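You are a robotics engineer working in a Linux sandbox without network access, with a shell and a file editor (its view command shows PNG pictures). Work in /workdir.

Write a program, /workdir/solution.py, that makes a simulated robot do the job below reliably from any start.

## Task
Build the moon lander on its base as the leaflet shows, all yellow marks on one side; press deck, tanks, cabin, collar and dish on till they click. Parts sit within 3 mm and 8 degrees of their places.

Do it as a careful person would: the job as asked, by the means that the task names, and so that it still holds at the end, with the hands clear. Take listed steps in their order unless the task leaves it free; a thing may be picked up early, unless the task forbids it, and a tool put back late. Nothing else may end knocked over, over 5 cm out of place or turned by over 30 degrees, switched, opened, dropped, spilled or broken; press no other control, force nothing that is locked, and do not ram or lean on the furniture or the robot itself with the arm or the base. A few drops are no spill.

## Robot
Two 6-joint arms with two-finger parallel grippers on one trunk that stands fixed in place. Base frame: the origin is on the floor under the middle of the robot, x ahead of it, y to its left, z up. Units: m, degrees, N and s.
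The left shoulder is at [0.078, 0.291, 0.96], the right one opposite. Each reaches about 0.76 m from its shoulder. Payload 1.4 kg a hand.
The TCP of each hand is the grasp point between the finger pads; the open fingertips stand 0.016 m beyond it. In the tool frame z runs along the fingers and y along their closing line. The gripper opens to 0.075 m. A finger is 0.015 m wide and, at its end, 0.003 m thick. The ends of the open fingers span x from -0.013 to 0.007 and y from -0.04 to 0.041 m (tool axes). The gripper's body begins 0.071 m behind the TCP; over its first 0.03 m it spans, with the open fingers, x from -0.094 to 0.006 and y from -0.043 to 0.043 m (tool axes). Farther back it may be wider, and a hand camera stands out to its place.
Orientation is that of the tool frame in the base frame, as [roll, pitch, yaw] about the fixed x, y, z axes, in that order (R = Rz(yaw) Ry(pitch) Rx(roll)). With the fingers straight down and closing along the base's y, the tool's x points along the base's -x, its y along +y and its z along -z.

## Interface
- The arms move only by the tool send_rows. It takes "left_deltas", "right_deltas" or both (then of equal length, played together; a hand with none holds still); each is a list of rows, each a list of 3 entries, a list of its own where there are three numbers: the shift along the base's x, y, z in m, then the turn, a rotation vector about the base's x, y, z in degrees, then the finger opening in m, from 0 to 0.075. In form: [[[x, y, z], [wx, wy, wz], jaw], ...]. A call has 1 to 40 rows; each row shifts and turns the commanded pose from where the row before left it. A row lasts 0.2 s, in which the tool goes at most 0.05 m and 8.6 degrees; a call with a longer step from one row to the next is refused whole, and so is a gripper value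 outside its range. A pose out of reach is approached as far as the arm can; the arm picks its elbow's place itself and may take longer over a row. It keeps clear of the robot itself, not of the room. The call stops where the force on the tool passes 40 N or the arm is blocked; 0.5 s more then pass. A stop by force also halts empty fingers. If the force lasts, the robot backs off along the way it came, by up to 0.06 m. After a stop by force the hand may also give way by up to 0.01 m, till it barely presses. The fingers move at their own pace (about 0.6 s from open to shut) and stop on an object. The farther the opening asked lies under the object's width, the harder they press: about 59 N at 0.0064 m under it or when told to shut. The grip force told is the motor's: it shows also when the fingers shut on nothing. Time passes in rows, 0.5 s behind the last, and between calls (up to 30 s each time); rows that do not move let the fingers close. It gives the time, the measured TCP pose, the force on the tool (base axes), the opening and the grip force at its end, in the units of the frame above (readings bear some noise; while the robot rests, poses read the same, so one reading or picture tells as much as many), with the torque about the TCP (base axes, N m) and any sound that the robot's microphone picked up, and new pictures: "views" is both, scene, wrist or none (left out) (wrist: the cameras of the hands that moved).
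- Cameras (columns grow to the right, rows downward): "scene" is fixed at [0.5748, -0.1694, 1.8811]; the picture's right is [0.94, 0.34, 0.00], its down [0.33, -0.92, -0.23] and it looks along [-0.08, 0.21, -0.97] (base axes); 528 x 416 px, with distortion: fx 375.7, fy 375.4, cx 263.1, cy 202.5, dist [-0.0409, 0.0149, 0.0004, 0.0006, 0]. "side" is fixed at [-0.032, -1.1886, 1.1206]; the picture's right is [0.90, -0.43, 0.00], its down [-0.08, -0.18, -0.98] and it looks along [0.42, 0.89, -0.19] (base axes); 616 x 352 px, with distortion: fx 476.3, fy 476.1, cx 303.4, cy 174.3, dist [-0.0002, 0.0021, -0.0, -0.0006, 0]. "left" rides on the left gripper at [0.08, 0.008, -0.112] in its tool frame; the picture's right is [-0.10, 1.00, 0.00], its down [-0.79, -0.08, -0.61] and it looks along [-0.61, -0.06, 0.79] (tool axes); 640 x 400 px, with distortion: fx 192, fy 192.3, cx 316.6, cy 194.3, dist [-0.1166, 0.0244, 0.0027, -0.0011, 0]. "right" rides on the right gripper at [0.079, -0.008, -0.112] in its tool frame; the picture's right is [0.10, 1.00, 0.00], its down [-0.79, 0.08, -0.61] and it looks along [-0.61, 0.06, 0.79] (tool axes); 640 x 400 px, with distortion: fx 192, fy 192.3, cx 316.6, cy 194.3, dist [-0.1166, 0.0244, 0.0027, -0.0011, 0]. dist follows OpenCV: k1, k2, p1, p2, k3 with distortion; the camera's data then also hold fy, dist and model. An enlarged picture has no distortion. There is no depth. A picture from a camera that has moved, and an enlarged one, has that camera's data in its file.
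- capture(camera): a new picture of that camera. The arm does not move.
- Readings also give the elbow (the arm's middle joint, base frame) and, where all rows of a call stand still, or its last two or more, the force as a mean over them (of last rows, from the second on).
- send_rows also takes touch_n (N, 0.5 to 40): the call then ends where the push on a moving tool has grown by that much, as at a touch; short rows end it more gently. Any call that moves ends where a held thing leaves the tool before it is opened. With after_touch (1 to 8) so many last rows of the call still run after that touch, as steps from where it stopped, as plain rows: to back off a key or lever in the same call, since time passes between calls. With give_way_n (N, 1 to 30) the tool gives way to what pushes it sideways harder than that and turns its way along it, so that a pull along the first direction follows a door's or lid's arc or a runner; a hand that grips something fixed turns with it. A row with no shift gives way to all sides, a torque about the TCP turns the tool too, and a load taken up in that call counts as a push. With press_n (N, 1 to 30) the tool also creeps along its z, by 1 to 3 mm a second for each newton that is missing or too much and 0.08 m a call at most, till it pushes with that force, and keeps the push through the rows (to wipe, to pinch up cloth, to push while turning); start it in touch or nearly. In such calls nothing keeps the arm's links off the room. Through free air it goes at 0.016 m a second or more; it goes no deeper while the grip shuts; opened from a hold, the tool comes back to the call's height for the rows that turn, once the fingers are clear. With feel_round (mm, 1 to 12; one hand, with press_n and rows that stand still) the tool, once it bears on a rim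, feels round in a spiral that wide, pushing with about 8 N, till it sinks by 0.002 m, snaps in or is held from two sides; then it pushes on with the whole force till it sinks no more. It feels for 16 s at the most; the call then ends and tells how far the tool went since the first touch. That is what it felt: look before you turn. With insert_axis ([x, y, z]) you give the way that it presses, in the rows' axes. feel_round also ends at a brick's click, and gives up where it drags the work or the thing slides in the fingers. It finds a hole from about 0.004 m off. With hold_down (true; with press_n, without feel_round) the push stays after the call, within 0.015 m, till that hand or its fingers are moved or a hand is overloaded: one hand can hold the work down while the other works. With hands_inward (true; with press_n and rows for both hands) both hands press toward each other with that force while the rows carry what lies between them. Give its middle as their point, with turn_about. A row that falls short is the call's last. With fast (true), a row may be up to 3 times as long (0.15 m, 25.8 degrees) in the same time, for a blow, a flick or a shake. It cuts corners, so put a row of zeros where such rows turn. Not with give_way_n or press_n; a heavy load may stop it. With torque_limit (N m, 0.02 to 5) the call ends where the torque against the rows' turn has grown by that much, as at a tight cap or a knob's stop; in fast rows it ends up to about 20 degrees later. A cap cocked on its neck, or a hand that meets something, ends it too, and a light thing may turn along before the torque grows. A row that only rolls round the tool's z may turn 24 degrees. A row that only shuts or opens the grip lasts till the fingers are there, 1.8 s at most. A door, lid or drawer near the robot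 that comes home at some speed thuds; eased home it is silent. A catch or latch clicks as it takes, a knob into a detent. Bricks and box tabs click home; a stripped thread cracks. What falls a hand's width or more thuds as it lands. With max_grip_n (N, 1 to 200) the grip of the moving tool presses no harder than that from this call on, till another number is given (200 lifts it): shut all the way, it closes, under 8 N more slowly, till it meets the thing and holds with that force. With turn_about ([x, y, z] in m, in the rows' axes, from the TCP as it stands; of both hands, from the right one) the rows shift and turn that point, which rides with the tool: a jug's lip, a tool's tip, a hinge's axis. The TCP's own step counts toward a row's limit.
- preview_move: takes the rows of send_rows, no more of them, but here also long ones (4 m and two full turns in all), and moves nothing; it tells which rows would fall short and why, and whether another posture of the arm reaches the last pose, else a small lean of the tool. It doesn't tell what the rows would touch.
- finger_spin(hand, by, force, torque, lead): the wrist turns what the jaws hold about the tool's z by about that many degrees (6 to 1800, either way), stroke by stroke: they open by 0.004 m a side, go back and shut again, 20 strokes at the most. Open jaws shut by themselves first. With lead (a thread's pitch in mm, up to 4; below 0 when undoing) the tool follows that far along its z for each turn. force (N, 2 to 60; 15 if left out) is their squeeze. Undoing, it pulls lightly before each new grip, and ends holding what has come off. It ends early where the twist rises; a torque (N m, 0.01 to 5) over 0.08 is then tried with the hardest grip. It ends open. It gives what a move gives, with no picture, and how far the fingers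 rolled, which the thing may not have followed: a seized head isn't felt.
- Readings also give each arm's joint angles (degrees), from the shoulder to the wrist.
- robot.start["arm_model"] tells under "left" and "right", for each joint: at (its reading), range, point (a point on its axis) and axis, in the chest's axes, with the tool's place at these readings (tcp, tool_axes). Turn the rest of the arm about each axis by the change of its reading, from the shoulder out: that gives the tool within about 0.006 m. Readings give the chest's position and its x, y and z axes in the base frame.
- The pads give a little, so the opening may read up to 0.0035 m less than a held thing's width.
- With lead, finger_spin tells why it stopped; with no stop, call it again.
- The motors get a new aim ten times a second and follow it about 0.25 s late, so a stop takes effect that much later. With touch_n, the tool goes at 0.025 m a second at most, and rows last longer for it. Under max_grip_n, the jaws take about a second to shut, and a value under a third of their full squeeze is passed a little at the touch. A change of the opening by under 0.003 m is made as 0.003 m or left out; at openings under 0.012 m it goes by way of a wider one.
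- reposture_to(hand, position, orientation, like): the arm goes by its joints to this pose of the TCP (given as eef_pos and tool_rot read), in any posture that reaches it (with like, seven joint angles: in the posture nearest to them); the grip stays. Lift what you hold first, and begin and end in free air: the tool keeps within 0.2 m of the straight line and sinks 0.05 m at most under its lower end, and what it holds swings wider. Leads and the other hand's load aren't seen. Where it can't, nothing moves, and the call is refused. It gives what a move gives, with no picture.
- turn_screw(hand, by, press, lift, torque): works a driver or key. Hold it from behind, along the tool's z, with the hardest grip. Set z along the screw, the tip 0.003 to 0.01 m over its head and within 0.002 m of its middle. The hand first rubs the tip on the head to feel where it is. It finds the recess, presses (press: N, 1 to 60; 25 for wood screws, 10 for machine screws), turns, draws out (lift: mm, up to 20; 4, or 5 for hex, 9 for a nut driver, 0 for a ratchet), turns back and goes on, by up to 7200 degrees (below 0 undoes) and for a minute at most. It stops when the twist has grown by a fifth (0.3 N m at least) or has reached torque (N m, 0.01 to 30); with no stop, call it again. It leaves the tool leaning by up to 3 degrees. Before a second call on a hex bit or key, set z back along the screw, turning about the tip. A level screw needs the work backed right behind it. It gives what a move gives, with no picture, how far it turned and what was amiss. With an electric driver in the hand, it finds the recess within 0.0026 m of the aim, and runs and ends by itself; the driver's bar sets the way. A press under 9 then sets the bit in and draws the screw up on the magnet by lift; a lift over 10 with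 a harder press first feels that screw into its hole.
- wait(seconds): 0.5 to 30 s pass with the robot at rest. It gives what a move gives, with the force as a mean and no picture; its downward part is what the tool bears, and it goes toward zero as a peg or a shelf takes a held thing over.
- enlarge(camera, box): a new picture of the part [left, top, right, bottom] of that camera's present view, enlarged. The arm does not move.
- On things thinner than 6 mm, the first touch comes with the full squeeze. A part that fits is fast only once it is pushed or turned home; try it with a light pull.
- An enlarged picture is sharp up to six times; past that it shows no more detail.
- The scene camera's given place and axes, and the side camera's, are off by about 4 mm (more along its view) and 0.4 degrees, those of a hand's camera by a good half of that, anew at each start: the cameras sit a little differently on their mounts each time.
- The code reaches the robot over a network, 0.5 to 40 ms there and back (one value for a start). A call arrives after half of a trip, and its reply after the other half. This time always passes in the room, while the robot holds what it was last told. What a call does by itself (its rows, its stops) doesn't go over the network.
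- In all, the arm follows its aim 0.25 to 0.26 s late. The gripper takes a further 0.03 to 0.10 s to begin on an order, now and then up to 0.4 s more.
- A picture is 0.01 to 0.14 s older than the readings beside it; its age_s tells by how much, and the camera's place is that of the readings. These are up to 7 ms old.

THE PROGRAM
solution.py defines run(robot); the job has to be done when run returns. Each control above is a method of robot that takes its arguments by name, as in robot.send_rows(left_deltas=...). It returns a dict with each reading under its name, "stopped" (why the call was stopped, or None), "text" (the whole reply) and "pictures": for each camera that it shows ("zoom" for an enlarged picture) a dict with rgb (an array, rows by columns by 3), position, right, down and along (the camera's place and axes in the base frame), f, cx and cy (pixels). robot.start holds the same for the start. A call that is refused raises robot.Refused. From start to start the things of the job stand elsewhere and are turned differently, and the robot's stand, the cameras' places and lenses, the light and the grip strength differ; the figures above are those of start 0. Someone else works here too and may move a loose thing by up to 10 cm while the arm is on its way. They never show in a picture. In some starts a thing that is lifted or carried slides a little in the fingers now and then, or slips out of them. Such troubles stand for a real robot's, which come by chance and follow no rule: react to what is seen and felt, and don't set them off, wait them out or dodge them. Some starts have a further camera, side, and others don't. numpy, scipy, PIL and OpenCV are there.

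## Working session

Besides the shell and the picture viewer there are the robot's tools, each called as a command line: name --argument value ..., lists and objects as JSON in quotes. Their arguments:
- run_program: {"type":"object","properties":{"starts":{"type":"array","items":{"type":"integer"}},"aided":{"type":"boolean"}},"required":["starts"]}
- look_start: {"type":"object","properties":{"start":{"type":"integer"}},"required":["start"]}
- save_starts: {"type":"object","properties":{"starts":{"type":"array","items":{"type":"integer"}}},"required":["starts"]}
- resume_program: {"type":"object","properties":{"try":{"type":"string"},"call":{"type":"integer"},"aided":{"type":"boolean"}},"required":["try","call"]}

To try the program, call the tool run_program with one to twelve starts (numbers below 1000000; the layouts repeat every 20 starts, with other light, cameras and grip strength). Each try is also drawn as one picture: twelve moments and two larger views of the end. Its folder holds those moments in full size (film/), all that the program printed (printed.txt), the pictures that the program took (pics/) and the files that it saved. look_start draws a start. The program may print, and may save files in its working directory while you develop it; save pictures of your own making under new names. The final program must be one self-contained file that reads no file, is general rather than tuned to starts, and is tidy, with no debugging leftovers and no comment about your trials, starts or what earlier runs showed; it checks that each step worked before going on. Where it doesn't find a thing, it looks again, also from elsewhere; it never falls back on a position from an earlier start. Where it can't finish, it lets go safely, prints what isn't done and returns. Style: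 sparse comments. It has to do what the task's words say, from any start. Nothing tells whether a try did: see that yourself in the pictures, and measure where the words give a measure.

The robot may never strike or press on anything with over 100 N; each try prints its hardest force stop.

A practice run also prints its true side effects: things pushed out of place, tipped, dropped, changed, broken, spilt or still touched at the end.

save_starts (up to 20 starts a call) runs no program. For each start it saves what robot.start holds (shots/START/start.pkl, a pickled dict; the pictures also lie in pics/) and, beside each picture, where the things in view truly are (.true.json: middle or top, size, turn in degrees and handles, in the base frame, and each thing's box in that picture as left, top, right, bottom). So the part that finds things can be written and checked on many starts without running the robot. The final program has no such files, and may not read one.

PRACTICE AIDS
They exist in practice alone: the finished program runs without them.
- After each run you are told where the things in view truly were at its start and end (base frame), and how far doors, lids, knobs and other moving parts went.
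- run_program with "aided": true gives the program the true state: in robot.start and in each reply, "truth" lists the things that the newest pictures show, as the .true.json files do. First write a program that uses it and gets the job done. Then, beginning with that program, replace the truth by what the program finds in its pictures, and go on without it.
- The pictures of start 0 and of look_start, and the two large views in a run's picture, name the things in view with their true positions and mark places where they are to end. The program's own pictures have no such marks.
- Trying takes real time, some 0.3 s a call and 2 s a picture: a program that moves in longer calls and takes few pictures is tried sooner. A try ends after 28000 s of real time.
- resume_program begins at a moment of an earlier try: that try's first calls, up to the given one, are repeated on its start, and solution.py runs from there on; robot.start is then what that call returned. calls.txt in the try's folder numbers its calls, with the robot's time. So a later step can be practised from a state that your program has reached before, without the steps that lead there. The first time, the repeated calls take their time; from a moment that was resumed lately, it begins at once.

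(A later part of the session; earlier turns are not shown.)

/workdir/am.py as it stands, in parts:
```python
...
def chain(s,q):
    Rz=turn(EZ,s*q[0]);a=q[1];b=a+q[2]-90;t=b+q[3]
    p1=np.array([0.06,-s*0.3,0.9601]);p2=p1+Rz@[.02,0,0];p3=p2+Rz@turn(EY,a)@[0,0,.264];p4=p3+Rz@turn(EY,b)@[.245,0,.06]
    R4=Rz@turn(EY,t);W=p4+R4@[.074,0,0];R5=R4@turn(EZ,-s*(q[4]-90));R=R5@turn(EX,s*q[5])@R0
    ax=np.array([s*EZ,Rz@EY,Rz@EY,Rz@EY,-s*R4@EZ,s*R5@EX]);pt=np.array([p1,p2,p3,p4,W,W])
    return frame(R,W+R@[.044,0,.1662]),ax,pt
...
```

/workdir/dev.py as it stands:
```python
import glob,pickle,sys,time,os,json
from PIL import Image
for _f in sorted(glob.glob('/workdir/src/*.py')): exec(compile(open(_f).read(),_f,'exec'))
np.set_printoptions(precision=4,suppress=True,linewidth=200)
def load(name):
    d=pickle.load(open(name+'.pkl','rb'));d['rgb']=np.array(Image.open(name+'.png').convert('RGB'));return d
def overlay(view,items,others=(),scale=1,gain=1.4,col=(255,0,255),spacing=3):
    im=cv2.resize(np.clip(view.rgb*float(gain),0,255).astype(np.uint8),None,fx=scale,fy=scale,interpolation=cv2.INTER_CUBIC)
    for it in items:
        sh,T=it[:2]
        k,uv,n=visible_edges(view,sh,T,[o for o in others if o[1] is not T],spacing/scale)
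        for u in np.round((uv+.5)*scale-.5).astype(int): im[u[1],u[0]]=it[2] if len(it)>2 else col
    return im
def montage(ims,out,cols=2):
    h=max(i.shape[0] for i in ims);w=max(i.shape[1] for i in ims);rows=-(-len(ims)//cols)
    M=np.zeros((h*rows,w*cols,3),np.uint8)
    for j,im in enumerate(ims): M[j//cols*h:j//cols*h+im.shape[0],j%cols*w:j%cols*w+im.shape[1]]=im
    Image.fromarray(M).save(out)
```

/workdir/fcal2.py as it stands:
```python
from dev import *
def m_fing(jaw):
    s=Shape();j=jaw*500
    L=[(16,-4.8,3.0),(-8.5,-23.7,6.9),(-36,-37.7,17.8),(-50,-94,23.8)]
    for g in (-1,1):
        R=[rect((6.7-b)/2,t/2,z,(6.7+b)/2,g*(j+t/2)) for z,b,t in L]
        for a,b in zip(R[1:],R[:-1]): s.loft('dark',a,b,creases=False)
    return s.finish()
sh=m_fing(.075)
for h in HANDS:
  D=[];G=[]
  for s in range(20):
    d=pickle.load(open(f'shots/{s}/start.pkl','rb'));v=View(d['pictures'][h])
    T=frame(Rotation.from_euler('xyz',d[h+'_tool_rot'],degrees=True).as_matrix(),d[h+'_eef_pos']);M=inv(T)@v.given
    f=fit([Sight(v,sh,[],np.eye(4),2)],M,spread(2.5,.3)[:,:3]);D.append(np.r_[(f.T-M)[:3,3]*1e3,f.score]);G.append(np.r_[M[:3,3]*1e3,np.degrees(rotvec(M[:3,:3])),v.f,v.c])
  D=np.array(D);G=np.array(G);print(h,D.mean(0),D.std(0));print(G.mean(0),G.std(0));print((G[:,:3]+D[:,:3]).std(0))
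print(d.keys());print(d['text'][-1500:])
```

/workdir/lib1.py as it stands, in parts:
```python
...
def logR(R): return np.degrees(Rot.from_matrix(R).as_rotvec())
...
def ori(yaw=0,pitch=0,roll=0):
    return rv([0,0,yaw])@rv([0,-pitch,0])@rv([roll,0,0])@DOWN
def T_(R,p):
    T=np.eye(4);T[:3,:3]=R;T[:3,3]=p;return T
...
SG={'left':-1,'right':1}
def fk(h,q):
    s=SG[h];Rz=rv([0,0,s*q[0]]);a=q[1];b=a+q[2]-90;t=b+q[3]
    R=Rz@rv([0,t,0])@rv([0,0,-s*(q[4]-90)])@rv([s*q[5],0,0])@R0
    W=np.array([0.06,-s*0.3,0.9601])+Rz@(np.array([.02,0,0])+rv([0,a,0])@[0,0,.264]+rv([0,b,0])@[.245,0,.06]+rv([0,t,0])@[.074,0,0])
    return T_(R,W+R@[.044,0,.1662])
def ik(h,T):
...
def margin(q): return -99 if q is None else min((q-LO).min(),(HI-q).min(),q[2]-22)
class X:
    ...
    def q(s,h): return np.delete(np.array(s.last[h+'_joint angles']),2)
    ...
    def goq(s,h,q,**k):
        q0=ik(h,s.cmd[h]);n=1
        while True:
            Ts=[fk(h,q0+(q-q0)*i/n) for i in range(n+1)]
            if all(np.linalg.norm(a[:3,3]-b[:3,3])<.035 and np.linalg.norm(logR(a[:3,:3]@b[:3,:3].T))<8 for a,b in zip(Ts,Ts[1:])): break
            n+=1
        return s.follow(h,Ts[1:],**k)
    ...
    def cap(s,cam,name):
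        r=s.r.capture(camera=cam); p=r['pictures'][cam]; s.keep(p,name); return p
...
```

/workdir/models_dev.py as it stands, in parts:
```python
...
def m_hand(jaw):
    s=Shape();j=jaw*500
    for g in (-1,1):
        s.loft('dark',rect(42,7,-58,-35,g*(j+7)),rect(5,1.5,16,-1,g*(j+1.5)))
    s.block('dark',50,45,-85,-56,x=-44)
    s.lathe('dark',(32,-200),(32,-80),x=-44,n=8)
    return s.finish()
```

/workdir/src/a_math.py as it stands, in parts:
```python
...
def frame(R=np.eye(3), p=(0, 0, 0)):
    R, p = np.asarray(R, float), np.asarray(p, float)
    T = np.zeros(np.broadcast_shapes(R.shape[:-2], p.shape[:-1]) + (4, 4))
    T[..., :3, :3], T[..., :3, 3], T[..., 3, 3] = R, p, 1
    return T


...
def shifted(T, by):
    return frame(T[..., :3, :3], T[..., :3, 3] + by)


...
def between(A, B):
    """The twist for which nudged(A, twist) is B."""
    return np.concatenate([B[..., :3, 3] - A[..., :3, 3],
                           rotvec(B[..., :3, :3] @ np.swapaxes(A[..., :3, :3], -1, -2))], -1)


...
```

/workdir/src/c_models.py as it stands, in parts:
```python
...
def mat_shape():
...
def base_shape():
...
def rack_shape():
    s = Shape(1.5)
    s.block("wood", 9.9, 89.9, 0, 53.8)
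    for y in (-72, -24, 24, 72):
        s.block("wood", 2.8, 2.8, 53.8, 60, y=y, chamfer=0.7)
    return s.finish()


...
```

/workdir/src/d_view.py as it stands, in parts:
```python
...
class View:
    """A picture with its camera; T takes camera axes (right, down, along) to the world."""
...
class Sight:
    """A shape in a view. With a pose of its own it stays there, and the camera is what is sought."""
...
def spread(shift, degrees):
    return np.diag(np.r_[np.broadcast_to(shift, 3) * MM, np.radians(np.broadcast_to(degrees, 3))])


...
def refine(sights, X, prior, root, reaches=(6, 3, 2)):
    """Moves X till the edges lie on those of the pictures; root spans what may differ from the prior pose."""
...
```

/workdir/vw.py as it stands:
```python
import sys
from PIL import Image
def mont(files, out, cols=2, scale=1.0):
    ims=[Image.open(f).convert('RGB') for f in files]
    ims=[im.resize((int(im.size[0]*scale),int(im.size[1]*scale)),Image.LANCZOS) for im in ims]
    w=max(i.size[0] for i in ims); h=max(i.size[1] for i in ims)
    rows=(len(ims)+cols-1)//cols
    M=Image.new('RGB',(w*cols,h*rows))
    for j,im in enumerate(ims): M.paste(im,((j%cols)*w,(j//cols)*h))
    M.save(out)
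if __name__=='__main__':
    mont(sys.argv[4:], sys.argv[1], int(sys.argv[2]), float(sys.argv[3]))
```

```bash
cd /workdir; cut -c1-420 runs/007_start0/out.txt
```

```text
[20.6148 38.2184 78.0741 35.7771 87.9428 -3.8736]
above t 154.1 pos [552.8 163.1 832.1] rot [179.5, 29.0, 155.2] F [0.68, -0.07, 1.44] lag [-0.29  1.22  0.51 -0.64 -0.56 -0.5 ] None
touch t 157.9 pos [554.6 162.2 787.8] rot [179.4, 29.1, 155.1] F [-2.0, 0.8, 4.1] lag [-0.29  3.14  1.05 -2.99 -0.56 -0.4 ] stopped in row 16 (left hand): the force on the tool changed by as much as was asked; the commanded pose now lies on the row's line, as far along as the tool got
["left joints allow a turn about the tool's z of: [110.0, -130.0]", "stopped in row 16 (left hand): the force on the tool changed by as much as was asked; the commanded pose now lies on the row's line, as far along as the tool got"]
every row is in reach
rest t 159.3 pos [554.6 162.2 787.9] rot [179.4, 29.1, 155.1] F [-1.44, 0.41, 4.54] lag [ 0.04  0.15 -0.16 -0.01  0.07  0.09] None
plain t 160.8 pos [554.5 162.  787.5] rot [179.4, 29.1, 155.0] F [-1.21, 0.13, 4.8] lag [ 0.04  0.71  0.14 -0.88  0.07  0.09] None
[0.05, 0.08, 0.01]
plain t 162.2 pos [554.3 162.5 787.3] rot [179.4, 29.1, 155.0] F [-1.54, 0.62, 4.96] lag [ 0.04  1.4   0.41 -1.83  0.07  0.09] None
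[0.04, 0.1, 0.01]
plain t 163.5 pos [554.4 162.8 786.9] rot [179.4, 29.1, 155.1] F [-1.53, 0.44, 5.12] lag [ 0.04  2.    0.65 -2.68  0.07  0.09] None
[0.05, 0.11, 0.02]
plain t 164.9 pos [555.2 162.3 786.2] rot [179.4, 29.3, 155.0] F [-2.9, 1.16, 6.58] lag [ 0.04  2.62  0.86 -3.3   0.07  0.09] None
[0.0, 0.1, -0.02]
plain t 166.2 pos [555.3 162.5 785.7] rot [179.4, 29.3, 155.1] F [-4.17, 1.67, 9.87] lag [ 0.04  3.36  0.94 -4.12  0.07  0.09] None
[0.03, 0.17, 0.01]
plain t 167.6 pos [555.1 162.2 785.3] rot [179.4, 29.3, 155.0] F [-4.9, 1.29, 11.6] lag [ 0.04  4.01  1.08 -4.91  0.07  0.09] None
[0.06, 0.15, 0.01]
plain t 168.9 pos [555.3 162.4 784.7] rot [179.4, 29.3, 155.1] F [-6.95, 2.36, 14.43] lag [ 0.04  4.78  1.19 -5.79  0.07  0.09] None
[0.04, 0.21, 0.01]
plain t 170.3 pos [555.4 162.5 784.1] rot [179.4, 29.3, 155.1] F [-8.99, 2.37, 17.41] lag [ 0.04  5.47  1.26 -6.56  0.07  0.09] None
[0.05, 0.26, 0.0]
plain t 171.6 pos [555.4 162.2 783.6] rot [179.4, 29.3, 155.1] F [-10.44, 3.11, 19.81] lag [ 0.04  6.18  1.31 -7.31  0.07  0.09] None
[0.11, 0.28, -0.03]
plain t 172.9 pos [555.5 162.2 783.2] rot [179.4, 29.3, 155.0] F [-11.33, 3.51, 22.62] lag [ 0.04  6.9   1.32 -8.04  0.07  0.09] None
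[0.08, 0.28, -0.03]
up t 175.3 pos [542.7 166.2 801.7] rot [-179.9, 26.1, 155.3] F [-0.23, -0.25, -1.67] lag [-0.19 -1.58 -1.19  0.86 -0.36 -0.3 ] None
repost t 176.1 pos [543.2 166.2 802.7] rot [-179.9, 26.1, 155.3] F [-0.5, 0.3, -1.5] lag [-0.19 -1.58 -0.89  0.66 -0.36 -0.3 ] None
[]
rest t 177.4 pos [543.3 166.2 803. ] rot [-179.9, 26.1, 155.3] F [-0.78, 0.02, -1.59] lag [-0.19 -1.58 -0.89  0.56 -0.36 -0.3 ] None
touch t 181.0 pos [553.6 162.7 788. ] rot [179.5, 28.9, 155.0] F [0.7, 0.4, 3.4] lag [-0.29  3.14  1.15 -3.29 -0.46 -0.3 ] stopped in row 15 (left hand): the force on the tool changed by as much as was asked; the commanded pose now lies on the row's line, as far along as the tool got
["left joints allow a turn about the tool's z of: [110.0, -130.0]", "stopped in row 15 (left hand): the force on the tool changed by as much as was asked; the commanded pose now lies on the row's line, as far along as the tool got"]
every row is in reach
rest t 182.4 pos [553.6 162.7 788.1] rot [179.5, 28.9, 155.0] F [-0.59, 0.55, 3.42] lag [-0.02  0.05 -0.01 -0.04  0.02  0.03] None
press5 t 188.1 pos [555.6 162.2 786.5] rot [179.4, 29.4, 155.0] F [-1.37, 0.45, 4.62] lag [-0.02 -0.25 -0.11  0.76  0.02 -0.07] None
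["left joints allow a turn about the tool's z of: [110.0, -130.0]"] [0.03, 0.13, 0.0]
after t 189.5 pos [555.6 162.2 786.5] rot [179.4, 29.4, 155.0] F [-2.05, 0.67, 6.43] lag [-0.02 -0.25 -0.11  0.76  0.02 -0.07] None
press15 t 195.0 pos [555.9 162.2 784.5] rot [179.4, 29.4, 155.0] F [-6.38, 2.0, 14.51] lag [-0.02 -0.45 -0.11  1.16  0.02 -0.07] None
["left joints allow a turn about the tool's z of: [110.0, -130.0]"] [0.11, 0.24, -0.02]
after t 196.4 pos [555.9 162.2 784.5] rot [179.4, 29.4, 155.0] F [-7.58, 1.94, 16.03] lag [-0.02 -0.45 -0.11  1.16  0.02 -0.07] None
press28 t 201.9 pos [556.4 162.  782.1] rot [179.4, 29.4, 155.0] F [-14.93, 4.45, 27.03] lag [-0.02 -0.85 -0.01  1.46  0.02 -0.07] None
["left joints allow a turn about the tool's z of: [110.0, -130.0]"] [0.11, 0.28, 0.0]
after t 203.3 pos [556.5 162.  782.1] rot [179.4, 29.5, 155.0] F [-16.38, 4.4, 28.57] lag [-0.02 -0.85 -0.01  1.46  0.02 -0.07] None
up t 205.2 pos [556.7 162.4 785. ] rot [179.7, 29.6, 155.2] F [-5.77, 1.69, 17.23] lag [-0.09 -3.88 -2.19  7.66 -0.16 -0.4 ] None
repost t 206.1 pos [544.8 165.7 794.7] rot [-179.7, 26.7, 155.4] F [-0.6, 1.3, -1.9] lag [-0.09 -2.28 -1.69  2.66 -0.06 -0.3 ] None
[]
rest t 207.4 pos [543.1 166.2 802.2] rot [-179.6, 26.3, 155.4] F [-0.49, 0.02, -1.78] lag [-0.09 -1.48 -1.19  1.06 -0.06 -0.3 ] None
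0 every row is in reach
near t 215.1 pos [387.8 -69.3 886.5] rot [-179.0, 56.1, -118.5] F [-2.62, -1.78, 0.59] lag [-1.97 -0.11 -0.35 -3.14 -2.68  1.55] None
["right joints allow a turn about the tool's z of: [140.0, -100.0]"]
1 every row is in reach
near t 216.5 pos [391.  -61.3 886.1] rot [-178.9, 56.1, -118.5] F [-2.47, -1.98, 0.45] lag [-1.64 -0.11 -0.39 -3.21 -2.53  1.67] None
["right joints allow a turn about the tool's z of: [140.0, -100.0]"]
2 every row is in reach
near t 217.9 pos [394.  -51.6 888.1] rot [-178.7, 56.2, -118.4] F [-2.32, -2.34, 0.53] lag [-1.47  0.03 -0.12 -3.48 -2.32  1.73] None
["right joints allow a turn about the tool's z of: [140.0, -100.0]"]
3 every row is in reach
near t 219.2 pos [395.5 -42.2 887.3] rot [-178.7, 56.1, -118.4] F [-2.36, -2.18, 0.19] lag [-1.46  0.09 -0.22 -3.55 -2.35  1.73] None
["right joints allow a turn about the tool's z of: [140.0, -100.0]"]
4 every row is in reach
near t 220.6 pos [396.4 -32.3 887.7] rot [-178.7, 56.1, -118.4] F [-2.36, -1.97, 0.68] lag [-1.5   0.27 -0.3  -3.62 -2.22  1.68] None
["right joints allow a turn about the tool's z of: [140.0, -100.0]"]
5 every row is in reach
near t 222.0 pos [399.8 -22.  888.8] rot [-178.5, 56.4, -118.2] F [-2.19, -1.68, 0.42] lag [-1.39  0.17 -0.15 -3.41 -2.14  1.67] None
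["right joints allow a turn about the tool's z of: [140.0, -100.0]"]
6 every row is in reach
near t 223.4 pos [401.9 -12.8 890. ] rot [-178.4, 56.5, -118.1] F [-2.45, -2.29, 0.71] lag [-1.24  0.39 -0.28 -3.42 -1.89  1.73] None
["right joints allow a turn about the tool's z of: [130.0, -100.0]"]
7 every row is in reach
near t 224.8 pos [404.6  -5.2 889. ] rot [-178.3, 56.5, -118.3] F [-3.0, -3.73, 0.17] lag [-0.84  0.42 -0.57 -3.24 -1.88  1.74] None
["right joints allow a turn about the tool's z of: [130.0, -100.0]"]
8 every row is in reach
near t 226.2 pos [409.    0.9 887.4] rot [-178.1, 56.4, -118.7] F [-3.93, -6.44, 0.18] lag [-0.39  0.28 -0.73 -3.09 -1.91  1.81] None
["right joints allow a turn about the tool's z of: [130.0, -100.0]"]
```

```bash
cd /workdir; cat > an5.py <<'EOF'
from dev import *
import lib1
exec(open('am.py').read().split('rows=[]')[0].split("'rb'))")[1])
exec(open('models_dev.py').read())
mat,base,rack=mat_shape(),base_shape(),rack_shape();hand=m_hand(.075)
Tm=frame(p=[.5212,.107,.749]);W=[(mat,Tm),(base,shifted(Tm,[.03,0,0])),(rack,shifted(Tm,[.115,-.27,0]))]
corr=None
for j in (0,3,4,5,1):
  for n in range(17):
    d=load(f'runs/007_start0/j{j}_{n:02d}');v=View(d);q=np.delete(d['read']['left_joint angles'],2);T,ax,pt=chain(-1,q)
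    Tt=frame(Rotation.from_euler('xyz',d['read']['left_tool_rot'],degrees=True).as_matrix(),d['read']['left_eef_pos'])
    S=[Sight(v,s,[(a,b,-2e-5) for a,b in W if a is not s]+[(hand,Tt,.012)],U) for s,U in W]
    if corr is None: X=fit(S,v.given,spread(8,3)).T;corr=inv(v.given)@X;X0=X
    X=refine(S,v.given@corr,v.given@corr,spread(4,1.5),(5,3,2,2)).T
    e=between(v.given@corr,X);Jq=np.c_[np.cross(ax,X[:3,3]-pt),ax].T
    Wt=np.r_[[1/.0005]*3,[1/np.radians(.1)]*3];dq=np.degrees(np.linalg.solve(Jq*Wt[:,None],e*Wt))
    qc=lib1.ik('left',d['cmd']['left'])
    print(j+1,'cmd %.2f read %.2f'%(qc[j],q[j]),'lag',np.round(qc-q,1),'true-read',np.round(dq,2))
EOF
python an5.py
```

```text
1 cmd 22.41 read 22.30 lag [ 0.1  1.5 -1.5 -0.8 -0.5 -0.5] true-read [-0.   -0.    0.   -0.   -0.01 -0.  ]
1 cmd 21.51 read 21.80 lag [-0.3  1.5 -1.6 -0.4 -0.4 -0.5] true-read [ 0.37 -0.04  0.14 -0.16  0.03  0.06]
1 cmd 21.21 read 21.60 lag [-0.4  1.5 -1.5 -0.4 -0.4 -0.5] true-read [ 0.37  0.01  0.07 -0.1  -0.04  0.05]
1 cmd 20.91 read 21.20 lag [-0.3  1.5 -1.6 -0.4 -0.4 -0.4] true-read [ 0.35  0.03 -0.06  0.04 -0.03  0.04]
1 cmd 20.61 read 21.00 lag [-0.4  1.5 -1.6 -0.4 -0.4 -0.4] true-read [ 0.36  0.07 -0.11  0.05 -0.05  0.03]
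1 cmd 20.31 read 20.70 lag [-0.4  1.5 -1.4 -0.4 -0.4 -0.4] true-read [ 0.37  0.14 -0.19  0.06 -0.04  0.07]
1 cmd 20.01 read 20.30 lag [-0.3  1.4 -1.1 -0.4 -0.4 -0.4] true-read [ 0.39  0.17 -0.34  0.18  0.01  0.08]
1 cmd 19.71 read 20.10 lag [-0.4  1.3 -1.1 -0.4 -0.4 -0.4] true-read [ 0.4   0.12 -0.25  0.11 -0.01  0.06]
1 cmd 19.41 read 19.70 lag [-0.3  1.3 -1.  -0.4 -0.3 -0.3] true-read [ 0.4   0.11 -0.18  0.08  0.01  0.1 ]
1 cmd 19.11 read 19.50 lag [-0.4  1.3 -1.  -0.4 -0.4 -0.3] true-read [ 0.4   0.1  -0.2   0.08 -0.03  0.09]
1 cmd 19.41 read 19.60 lag [-0.2  1.3 -1.  -0.4 -0.4 -0.3] true-read [ 0.32  0.16 -0.25  0.08 -0.07  0.06]
1 cmd 19.71 read 19.70 lag [ 0.   1.3 -0.9 -0.4 -0.4 -0.3] true-read [ 0.16  0.12 -0.18  0.03 -0.07  0.05]
1 cmd 20.01 read 19.80 lag [ 0.2  1.3 -0.9 -0.4 -0.4 -0.4] true-read [ 0.06  0.13 -0.28  0.12 -0.04  0.07]
1 cmd 20.31 read 20.00 lag [ 0.3  1.2 -0.8 -0.4 -0.4 -0.3] true-read [ 0.03  0.19 -0.34  0.2  -0.03  0.07]
1 cmd 20.61 read 20.30 lag [ 0.3  1.2 -0.8 -0.4 -0.4 -0.4] true-read [ 0.01  0.17 -0.3   0.16 -0.05  0.05]
1 cmd 20.91 read 20.70 lag [ 0.2  1.2 -0.8 -0.4 -0.4 -0.4] true-read [ 0.04  0.13 -0.17  0.06 -0.03  0.07]
1 cmd 21.21 read 21.00 lag [ 0.2  1.1 -0.8 -0.4 -0.4 -0.4] true-read [ 0.01  0.1  -0.19  0.11 -0.05  0.04]
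4 cmd 38.78 read 38.50 lag [-0.1  1.  -0.5  0.3 -0.3 -0.3] true-read [ 0.3   0.04 -0.16  0.07  0.02  0.06]
4 cmd 37.28 read 38.10 lag [-0.1  1.  -0.5 -0.8 -0.3 -0.3] true-read [ 0.29  0.13 -0.25  0.13 -0.05  0.05]
4 cmd 36.78 read 37.70 lag [-0.1  1.  -0.5 -0.9 -0.4 -0.3] true-read [ 0.29  0.06 -0.17  0.11 -0.05  0.07]
4 cmd 36.28 read 37.70 lag [-0.1  1.  -0.5 -1.4 -0.4 -0.3] true-read [ 0.29  0.06 -0.16  0.1  -0.04  0.06]
4 cmd 35.78 read 36.90 lag [-0.1  1.  -0.5 -1.1 -0.4 -0.3] true-read [ 0.31  0.07 -0.14  0.07 -0.03  0.08]
4 cmd 35.28 read 36.30 lag [-0.1  1.  -0.5 -1.  -0.3 -0.3] true-read [ 0.31  0.05 -0.05  0.02 -0.03  0.06]
4 cmd 34.78 read 36.30 lag [-0.1  1.  -0.4 -1.5 -0.3 -0.3] true-read [ 0.29  0.04 -0.03 -0.02 -0.05  0.05]
4 cmd 34.28 read 35.20 lag [-0.1  1.  -0.4 -0.9 -0.3 -0.3] true-read [ 0.31  0.02  0.01 -0.06 -0.02  0.06]
4 cmd 33.78 read 35.10 lag [-0.1  1.  -0.4 -1.3 -0.3 -0.3] true-read [ 0.26  0.    0.07 -0.11 -0.06  0.04]
4 cmd 33.28 read 33.80 lag [-0.1  1.  -0.4 -0.5 -0.3 -0.3] true-read [ 0.3   0.01  0.15 -0.19  0.01  0.05]
4 cmd 33.78 read 33.80 lag [-0.1  1.  -0.4 -0.  -0.2 -0.3] true-read [ 0.36  0.02  0.13 -0.2   0.05  0.07]
4 cmd 34.28 read 33.80 lag [-0.1  1.  -0.4  0.5 -0.2 -0.3] true-read [ 0.34  0.01  0.13 -0.22  0.05  0.06]
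4 cmd 34.78 read 33.80 lag [-0.2  1.  -0.4  1.  -0.3 -0.3] true-read [ 0.25 -0.    0.2  -0.3  -0.01  0.07]
4 cmd 35.28 read 33.80 lag [-0.1  1.  -0.4  1.5 -0.2 -0.3] true-read [ 0.31  0.01  0.17 -0.27  0.04  0.06]
4 cmd 35.78 read 34.80 lag [-0.1  1.  -0.4  1.  -0.2 -0.3] true-read [ 0.31 -0.07  0.19 -0.22  0.01  0.09]
4 cmd 36.28 read 34.90 lag [-0.1  1.  -0.4  1.4 -0.2 -0.3] true-read [ 0.35 -0.05  0.15 -0.19  0.03  0.09]
4 cmd 36.78 read 35.90 lag [-0.1  1.  -0.4  0.9 -0.2 -0.3] true-read [ 0.33  0.02  0.   -0.1  -0.01  0.07]
5 cmd 90.94 read 90.30 lag [-0.1  1.  -0.4 -0.1  0.6 -0.3] true-read [ 0.31  0.09 -0.01 -0.15 -0.2  -0.03]
5 cmd 89.44 read 90.00 lag [-0.2  1.  -0.4 -0.1 -0.6 -0.3] true-read [ 0.3   0.1  -0.02 -0.13  0.04 -0.02]
5 cmd 88.94 read 89.80 lag [-0.2  1.  -0.4 -0.1 -0.9 -0.3] true-read [ 0.27  0.08 -0.03 -0.1   0.01 -0.04]
5 cmd 88.44 read 89.00 lag [-0.2  1.  -0.4 -0.  -0.6 -0.3] true-read [ 0.24  0.06 -0.01 -0.09  0.01  0.03]
5 cmd 87.94 read 88.40 lag [-0.1  1.  -0.4 -0.  -0.5 -0.3] true-read [ 0.3   0.08 -0.13  0.01 -0.01  0.01]
5 cmd 87.44 read 88.20 lag [-0.2  1.  -0.4 -0.  -0.8 -0.3] true-read [ 0.24  0.04 -0.05 -0.04  0.01  0.04]
5 cmd 86.94 read 87.60 lag [-0.2  1.  -0.4 -0.  -0.7 -0.3] true-read [ 0.24  0.07 -0.06 -0.02  0.    0.02]
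5 cmd 86.44 read 86.90 lag [-0.1  1.  -0.4 -0.  -0.5 -0.3] true-read [ 0.29  0.05 -0.09  0.01 -0.02  0.06]
5 cmd 85.94 read 86.70 lag [-0.1  1.  -0.4 -0.  -0.8 -0.3] true-read [ 0.24 -0.01 -0.04  0.   -0.    0.06]
5 cmd 85.44 read 85.90 lag [-0.1  1.  -0.4 -0.  -0.5 -0.3] true-read [ 0.25 -0.02 -0.01  0.01 -0.01  0.11]
5 cmd 85.94 read 86.00 lag [-0.1  1.  -0.4 -0.  -0.1 -0.3] true-read [ 0.25 -0.06  0.03 -0.03 -0.06  0.11]
5 cmd 86.44 read 86.10 lag [-0.1  1.  -0.4 -0.   0.3 -0.3] true-read [ 0.22 -0.04  0.02 -0.01 -0.19  0.14]
5 cmd 86.94 read 86.20 lag [-0.1  1.  -0.4 -0.   0.7 -0.3] true-read [ 0.24 -0.04  0.06 -0.06 -0.21  0.13]
5 cmd 87.44 read 87.20 lag [-0.2  1.  -0.4 -0.   0.2 -0.3] true-read [ 0.2  -0.05  0.05 -0.06 -0.19  0.07]
5 cmd 87.94 read 87.10 lag [-0.1  1.  -0.4 -0.   0.8 -0.3] true-read [ 0.29  0.   -0.06 -0.01 -0.21  0.1 ]
5 cmd 88.44 read 87.70 lag [-0.1  1.  -0.4 -0.   0.7 -0.3] true-read [ 0.3   0.01 -0.02 -0.03 -0.2   0.1 ]
5 cmd 88.94 read 88.20 lag [-0.1  1.  -0.4 -0.   0.7 -0.3] true-read [ 0.29  0.05 -0.05 -0.04 -0.2   0.07]
6 cmd -0.87 read -1.40 lag [-0.1  1.  -0.4 -0.  -0.2  0.5] true-read [ 0.28  0.08 -0.1  -0.03  0.05 -0.05]
6 cmd -2.37 read -1.90 lag [-0.2  1.  -0.4 -0.  -0.2 -0.5] true-read [ 0.25  0.08 -0.15  0.04  0.03  0.07]
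6 cmd -2.87 read -2.50 lag [-0.1  1.  -0.4 -0.  -0.2 -0.4] true-read [ 0.28  0.11 -0.19  0.06 -0.01  0.07]
6 cmd -3.37 read -2.50 lag [-0.1  1.  -0.4 -0.  -0.2 -0.9] true-read [ 0.31  0.09 -0.14  0.   -0.02  0.07]
6 cmd -3.87 read -3.30 lag [-0.1  1.  -0.4 -0.  -0.2 -0.6] true-read [ 0.31  0.07 -0.09 -0.01 -0.03  0.07]
6 cmd -4.37 read -3.80 lag [-0.1  1.  -0.4 -0.  -0.2 -0.6] true-read [ 0.28  0.08 -0.07 -0.03 -0.06  0.09]
6 cmd -4.87 read -4.40 lag [-0.1  1.  -0.4 -0.  -0.2 -0.5] true-read [ 0.26  0.06 -0.01 -0.06 -0.12  0.07]
6 cmd -5.37 read -4.90 lag [-0.1  1.  -0.4 -0.  -0.2 -0.5] true-read [ 0.24  0.    0.1  -0.12 -0.11  0.07]
6 cmd -5.87 read -5.50 lag [-0.2  1.  -0.4 -0.  -0.2 -0.4] true-read [ 0.22 -0.    0.14 -0.14 -0.18  0.06]
6 cmd -6.37 read -5.50 lag [-0.1  1.  -0.4 -0.  -0.2 -0.9] true-read [ 0.28 -0.03  0.19 -0.19 -0.17  0.05]
6 cmd -5.87 read -5.50 lag [-0.1  1.  -0.4 -0.  -0.2 -0.4] true-read [ 0.28 -0.02  0.16 -0.15 -0.16  0.06]
6 cmd -5.37 read -5.50 lag [-0.2  1.  -0.4 -0.  -0.2  0.1] true-read [ 0.22 -0.02  0.16 -0.16 -0.2   0.01]
6 cmd -4.87 read -5.40 lag [-0.2  1.  -0.4 -0.  -0.2  0.5] true-read [ 0.18 -0.03  0.18 -0.16 -0.19 -0.06]
6 cmd -4.37 read -4.90 lag [-0.2  1.  -0.4 -0.  -0.2  0.5] true-read [ 0.18 -0.03  0.11 -0.12 -0.18 -0.07]
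6 cmd -3.87 read -4.30 lag [-0.1  1.  -0.4 -0.  -0.2  0.4] true-read [ 0.25 -0.01  0.06 -0.09 -0.12 -0.05]
6 cmd -3.37 read -3.80 lag [-0.1  1.  -0.4 -0.  -0.2  0.4] true-read [ 0.27  0.03 -0.03 -0.05 -0.09 -0.05]
6 cmd -2.87 read -3.70 lag [-0.2  1.  -0.4 -0.  -0.2  0.8] true-read [ 0.23  0.04 -0.05 -0.01 -0.07 -0.03]
2 cmd 41.22 read 39.70 lag [-0.1  1.5 -0.5  0.1 -0.1 -0.1] true-read [ 0.29  0.15 -0.31  0.18 -0.07  0.02]
2 cmd 39.72 read 39.70 lag [-0.1  0.  -0.4 -0.  -0.2 -0.1] true-read [ 0.29  0.23 -0.31  0.19 -0.09  0.04]
2 cmd 39.22 read 39.70 lag [-0.2 -0.5 -0.4 -0.  -0.2 -0.1] true-read [ 0.24  0.24 -0.28  0.13 -0.09  0.05]
2 cmd 38.72 read 39.60 lag [-0.1 -0.9 -0.4 -0.  -0.2 -0.1] true-read [ 0.26  0.24 -0.21  0.09 -0.09  0.04]
2 cmd 38.22 read 39.60 lag [-0.2 -1.4 -0.4 -0.1 -0.2 -0.1] true-read [ 0.23  0.35 -0.29  0.11 -0.07  0.02]
2 cmd 37.72 read 39.60 lag [-0.1 -1.9 -0.4 -0.1 -0.2 -0.1] true-read [ 0.27  0.4  -0.33  0.12 -0.06  0.03]
2 cmd 37.22 read 38.90 lag [-0.1 -1.7 -0.3 -0.1 -0.2 -0.1] true-read [ 0.3   0.29 -0.13 -0.01 -0.06  0.04]
2 cmd 36.72 read 38.60 lag [-0.2 -1.9 -0.3 -0.1 -0.2 -0.1] true-read [ 0.21  0.3  -0.14  0.01 -0.13  0.06]
2 cmd 36.22 read 38.10 lag [-0.1 -1.9 -0.3 -0.1 -0.2 -0.1] true-read [ 0.28  0.28 -0.15  0.03 -0.09  0.02]
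2 cmd 35.72 read 37.60 lag [-0.1 -1.9 -0.3 -0.1 -0.2 -0.1] true-read [ 0.27  0.29 -0.11 -0.01 -0.08  0.01]
2 cmd 36.22 read 37.60 lag [-0.1 -1.4 -0.3 -0.1 -0.2 -0.1] true-read [ 0.24  0.29 -0.13  0.   -0.09  0.01]
2 cmd 36.72 read 37.60 lag [-0.2 -0.9 -0.3 -0.1 -0.2 -0.1] true-read [ 0.2   0.22 -0.11 -0.   -0.1   0.01]
2 cmd 37.22 read 37.70 lag [-0.2 -0.5 -0.3 -0.1 -0.2 -0.1] true-read [ 0.25  0.15 -0.13  0.03 -0.09  0.05]
2 cmd 37.72 read 37.70 lag [-0.1  0.  -0.3 -0.1 -0.2 -0.1] true-read [ 0.27  0.11 -0.06 -0.01 -0.1   0.05]
2 cmd 38.22 read 37.70 lag [-0.2  0.5 -0.4 -0.  -0.2 -0.1] true-read [ 0.22  0.08 -0.11  0.03 -0.11  0.03]
2 cmd 38.72 read 37.70 lag [-0.1  1.  -0.4 -0.  -0.1 -0.1] true-read [ 0.31  0.03 -0.06  0.04 -0.05  0.03]
2 cmd 39.22 read 37.90 lag [-0.1  1.3 -0.4 -0.  -0.1 -0.1] true-read [ 0.27  0.14 -0.29  0.16 -0.07  0.01]
```

```bash
cd /workdir; cat > an6.py <<'EOF'
from dev import *
import lib1
exec(open('am.py').read().split('rows=[]')[0].split("'rb'))")[1])
for run,lim in (('007_start0',88),('006_start0',99),('006_start19',99)):
  log=pickle.load(open(f'runs/{run}/log.pkl','rb'))
  for h in HANDS:
    L=[];Tq=[]
    for e in log[:lim]:
        r=e['read']
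        if e['h']!=h or h+'_mean force' not in r: continue
        Tt=frame(Rotation.from_euler('xyz',r[h+'_tool_rot'],degrees=True).as_matrix(),r[h+'_eef_pos']);q=lib1.ik(h,Tt)
        T,ax,pt=chain(lib1.SG[h],q);J=np.c_[np.cross(ax,T[:3,3]-pt),ax]
        Tq.append(J@np.r_[r[h+'_mean force'],r[h+'_torque']]);L.append(lib1.ik(h,e['cmd'])-q)
    if len(L)<5: continue
    L=np.array(L);Tq=np.array(Tq);print(run,h,len(L))
    for j in range(6):
        c=np.polyfit(L[:,j],-Tq[:,j],1);res=L[:,j]+np.degrees(Tq[:,j]/[80,80,80,10,10,10][j])
        print('  ',j+1,'K %.1f'%(c[0]*57.3),'lag sd %.2f'%L[:,j].std(),'res mean %.2f sd %.2f'%(res.mean(),res.std()),'max|tau| %.2f %.2f'%(Tq[:,j].min(),Tq[:,j].max()))
EOF
python an6.py; python vw.py v/m.png 3 0.8 runs/007_start0/near_{l,r,s}.png
```

```text
007_start0 left 87
   1 K 17.4 lag sd 0.13 res mean -0.09 sd 0.12 max|tau| -0.20 0.22
   2 K 1.9 lag sd 0.85 res mean 0.92 sd 0.85 max|tau| -0.70 0.72
   3 K 50.6 lag sd 0.37 res mean -0.06 sd 0.34 max|tau| -0.67 1.60
   4 K 20.1 lag sd 0.49 res mean 3.06 sd 2.33 max|tau| -0.60 1.23
   5 K 2.7 lag sd 0.31 res mean -0.26 sd 0.33 max|tau| -0.10 0.10
   6 K 3.6 lag sd 0.27 res mean -0.07 sd 0.22 max|tau| -0.05 0.09
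006_start0 left 14
   1 K 33.1 lag sd 0.28 res mean -0.07 sd 0.19 max|tau| -0.61 0.21
   2 K -16.4 lag sd 1.55 res mean 0.18 sd 1.88 max|tau| -0.59 1.00
   3 K 59.2 lag sd 1.16 res mean 0.03 sd 0.41 max|tau| -1.49 1.89
   4 K -48.0 lag sd 1.06 res mean 1.66 sd 6.73 max|tau| -1.25 1.61
   5 K 1.0 lag sd 0.67 res mean 0.21 sd 0.72 max|tau| -0.12 0.12
   6 K 10.5 lag sd 0.58 res mean 0.01 sd 0.63 max|tau| -0.25 0.30
006_start0 right 18
   1 K 20.9 lag sd 0.32 res mean 0.13 sd 0.25 max|tau| -0.20 0.37
   2 K -12.5 lag sd 1.26 res mean 0.60 sd 1.48 max|tau| -0.37 1.04
   3 K 57.3 lag sd 0.93 res mean -0.17 sd 0.50 max|tau| -1.20 1.84
   4 K -44.0 lag sd 0.87 res mean 2.52 sd 5.40 max|tau| -0.89 1.50
   5 K 0.1 lag sd 0.55 res mean -0.03 sd 0.63 max|tau| -0.15 0.06
   6 K 9.8 lag sd 0.64 res mean -0.14 sd 0.63 max|tau| -0.23 0.28
006_start19 left 6
   1 K -0.9 lag sd 9.33 res mean 2.05 sd 9.44 max|tau| -0.60 0.22
   2 K -0.6 lag sd 11.80 res mean 9.08 sd 11.89 max|tau| -0.39 0.30
   3 K 0.8 lag sd 24.40 res mean -22.55 sd 24.15 max|tau| -0.73 1.03
   4 K -0.2 lag sd 25.16 res mean 16.30 sd 25.79 max|tau| -0.36 0.66
   5 K -0.1 lag sd 16.44 res mean 11.65 sd 16.62 max|tau| -0.16 0.21
   6 K 0.1 lag sd 15.43 res mean 19.82 sd 15.34 max|tau| -0.13 0.12
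006_start19 right 10
   1 K 13.2 lag sd 0.37 res mean -0.08 sd 0.32 max|tau| -0.21 0.23
   2 K -16.5 lag sd 1.35 res mean -0.32 sd 1.64 max|tau| -0.49 0.99
   3 K 57.2 lag sd 0.98 res mean -0.15 sd 0.48 max|tau| -1.34 1.66
   4 K -64.5 lag sd 0.69 res mean -0.39 sd 5.90 max|tau| -1.20 1.56
   5 K 2.2 lag sd 0.60 res mean -0.22 sd 0.54 max|tau| -0.09 0.08
   6 K 1.4 lag sd 0.41 res mean 0.40 sd 0.69 max|tau| -0.01 0.29
```

View /workdir/v/m.png

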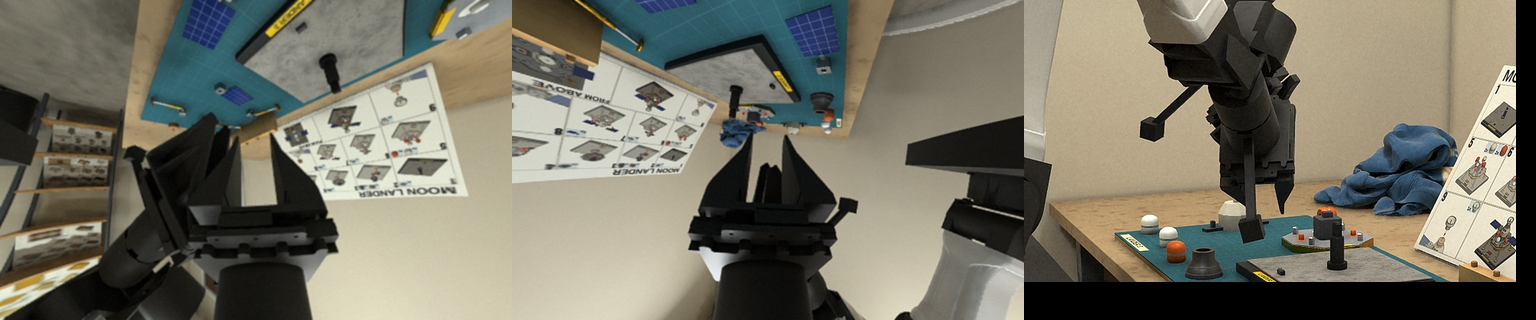

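```bash
cd /workdir; cat runs/006_start19/printed.txt; cat runs/006_start19/out.txt; python - <<'EOF'
import pickle,numpy as np,lib1
log=pickle.load(open('runs/006_start19/log.pkl','rb'))
for e in log:
    if e['h']=='left': r=e['read'];print(np.round(lib1.ik('left',e['cmd'])),r['left_joint angles'],r['left_eef_pos'],e['cmd'][:3,3],r['stopped'])
EOF
cat runs/007_start0/calls.txt | tail -3; ls -la --time-style=full-iso runs/007_start0/{solution.py,j0_00.png,j1_16.png,p0_0.png,near_s.png,log.pkl,film.png}
```

```text
1798942650.5972178
1798942729.9621055
[-40.   0.  90.  80.  90.  -0.] [-39.6, 0.7, 0.0, 89.1, 79.6, 90.8, 1.3] [0.2665, 0.4725, 1.0405] [0.2618 0.4693 1.0399] None
[ 52.  28. 108.  44.  90. -48.] [52.5, 26.7, 0.0, 106.8, 45.7, 89.6, -46.8] [0.2861, 0.0563, 0.8296] [0.2849 0.0608 0.8212] None
[ 43.   3. 151. -12.  92.   2.] [43.7, 3.7, 0.0, 150.5, -11.2, 91.8, 1.6] [0.2849, 0.0904, 0.811] [0.2875 0.0921 0.8129] None
[ 41.  17. 120.  37. 104.  70.] [43.4, 3.7, 0.0, 150.5, -11.2, 92.5, 2.4] [0.287, 0.0925, 0.811] [0.2993 0.0953 0.8265] None
[ 23.  66.  26.  82.  76. -66.] [22.2, 55.9, 0.0, 50.3, 83.8, 56.1, -95.6] [0.4587, 0.0763, 0.8638] [0.535  0.0996 0.8742] None
[24. 35. 97. 10. 92.  3.] [23.9, 24.5, 0.0, 133.3, -29.5, 69.6, -17.7] [0.4401, 0.082, 0.8182] [0.5244 0.0988 0.8409] None
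[ 29.  59.  40.  76. 115.  78.] [41.3, 25.1, 0.0, 108.5, 17.2, 125.7, 52.9] [0.4353, 0.0618, 0.8602] [0.5209 0.0782 0.8719] None
[  1.  24. 106.  50.  90. -69.] [-5.9, 21.0, 0.0, 115.0, 63.5, 71.1, -102.2] [0.3144, 0.3128, 0.8375] [0.3983 0.3353 0.8514] None
[-13.   6. 144.  -7.  82. -10.] [-31.4, -1.4, 0.0, 167.1, -19.5, 44.9, -50.7] [0.3039, 0.3392, 0.8064] [0.3868 0.358  0.8239] None
[-10.  18. 112.  45. 104.  69.] [-31.4, -1.4, 0.0, 167.1, -19.5, 44.9, -50.7] [0.3039, 0.3392, 0.8064] [0.3901 0.3585 0.8547] None
230 226.4 s capture
231 226.6 s capture
232 226.7 s enlarge
-rw-r--r-- 1 agent agent 1218355 1970-01-01 00:00:00.000000000 +0000 runs/007_start0/film.png
-rw-r--r-- 1 agent agent  325718 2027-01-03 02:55:50.650894300 +0000 runs/007_start0/j0_00.png
-rw-r--r-- 1 agent agent  321753 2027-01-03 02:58:12.938899501 +0000 runs/007_start0/j1_16.png
-rw-r--r-- 1 agent agent  264076 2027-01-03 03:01:02.106013247 +0000 runs/007_start0/log.pkl
-rw-r--r-- 1 agent agent  364968 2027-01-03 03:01:02.102905683 +0000 runs/007_start0/near_s.png
-rw-r--r-- 1 agent agent  320329 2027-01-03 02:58:23.658899892 +0000 runs/007_start0/p0_0.png
-rw-r--r-- 1 agent agent    2776 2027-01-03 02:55:44.861615856 +0000 runs/007_start0/solution.py
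```

```bash
cd /workdir; ls shots/*/pics/000_side.png; python vw.py v/m.png 2 1.3 shots/0/pics/000_side.png runs/006_start19/film/07*.png runs/006_start0/sc.png runs/006_start19/sc.png
cat > e6.py <<'EOF'
import sys; sys.path.insert(0,'/workdir')
from lib1 import *
out=open('out.txt','w')
def P_(*a): print(*a,file=out,flush=True)
def rows(h,c,q,jaw):
    q0=ik(h,c);Ts=[fk(h,q0+(q-q0)*i/30) for i in range(31)]
    return [[(b[:3,3]-a[:3,3]).tolist(),logR(b[:3,:3]@a[:3,:3].T).tolist(),jaw] for a,b in zip(Ts,Ts[1:])]
def run(robot):
    x=X(robot);rng=np.random.default_rng(0);res=[]
    for h in SG:
        T=fk(h,np.array([-40 if h=='right' else 10,10,90,70,90,0.]))
        x.last=robot.reposture_to(hand=h,position=T[:3,3].tolist(),orientation=Rot.from_matrix(T[:3,:3]).as_euler('xyz',degrees=True).tolist());x.cmd[h]=T;P_(x.last['time_s'],x.q(h))
    h='left'
    while len(res)<260:
        p=np.array([rng.uniform(.24,.42),rng.uniform(-.15,.5),rng.uniform(.755,.9)])
        q=ik(h,T_(ori(rng.uniform(-170,170),rng.uniform(-35,60),0),p))
        if margin(q)<0: continue
        t=robot.preview_move(left_deltas=rows(h,x.cmd[h],q,.05))['text'];res.append((ik(h,x.cmd[h]),q,t))
    pickle.dump(res,open('res.pkl','wb'))
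    x.goq(h,np.array([43,3,151,-12,92,2.]),hold=3);P_(x.last['text'])
    x.goq(h,np.array([41,17,120,37,104,70.]),hold=3);P_(x.last['text'],x.last.keys())
    x.cap('side','sd');x.cap('scene','sc')
EOF
cp e6.py solution.py
```

```text
shots/0/pics/000_side.png
shots/1/pics/000_side.png
shots/10/pics/000_side.png
shots/11/pics/000_side.png
shots/12/pics/000_side.png
shots/13/pics/000_side.png
shots/14/pics/000_side.png
shots/15/pics/000_side.png
shots/16/pics/000_side.png
shots/17/pics/000_side.png
shots/18/pics/000_side.png
shots/19/pics/000_side.png
shots/2/pics/000_side.png
shots/3/pics/000_side.png
shots/4/pics/000_side.png
shots/5/pics/000_side.png
shots/6/pics/000_side.png
shots/7/pics/000_side.png
shots/8/pics/000_side.png
shots/9/pics/000_side.png
```

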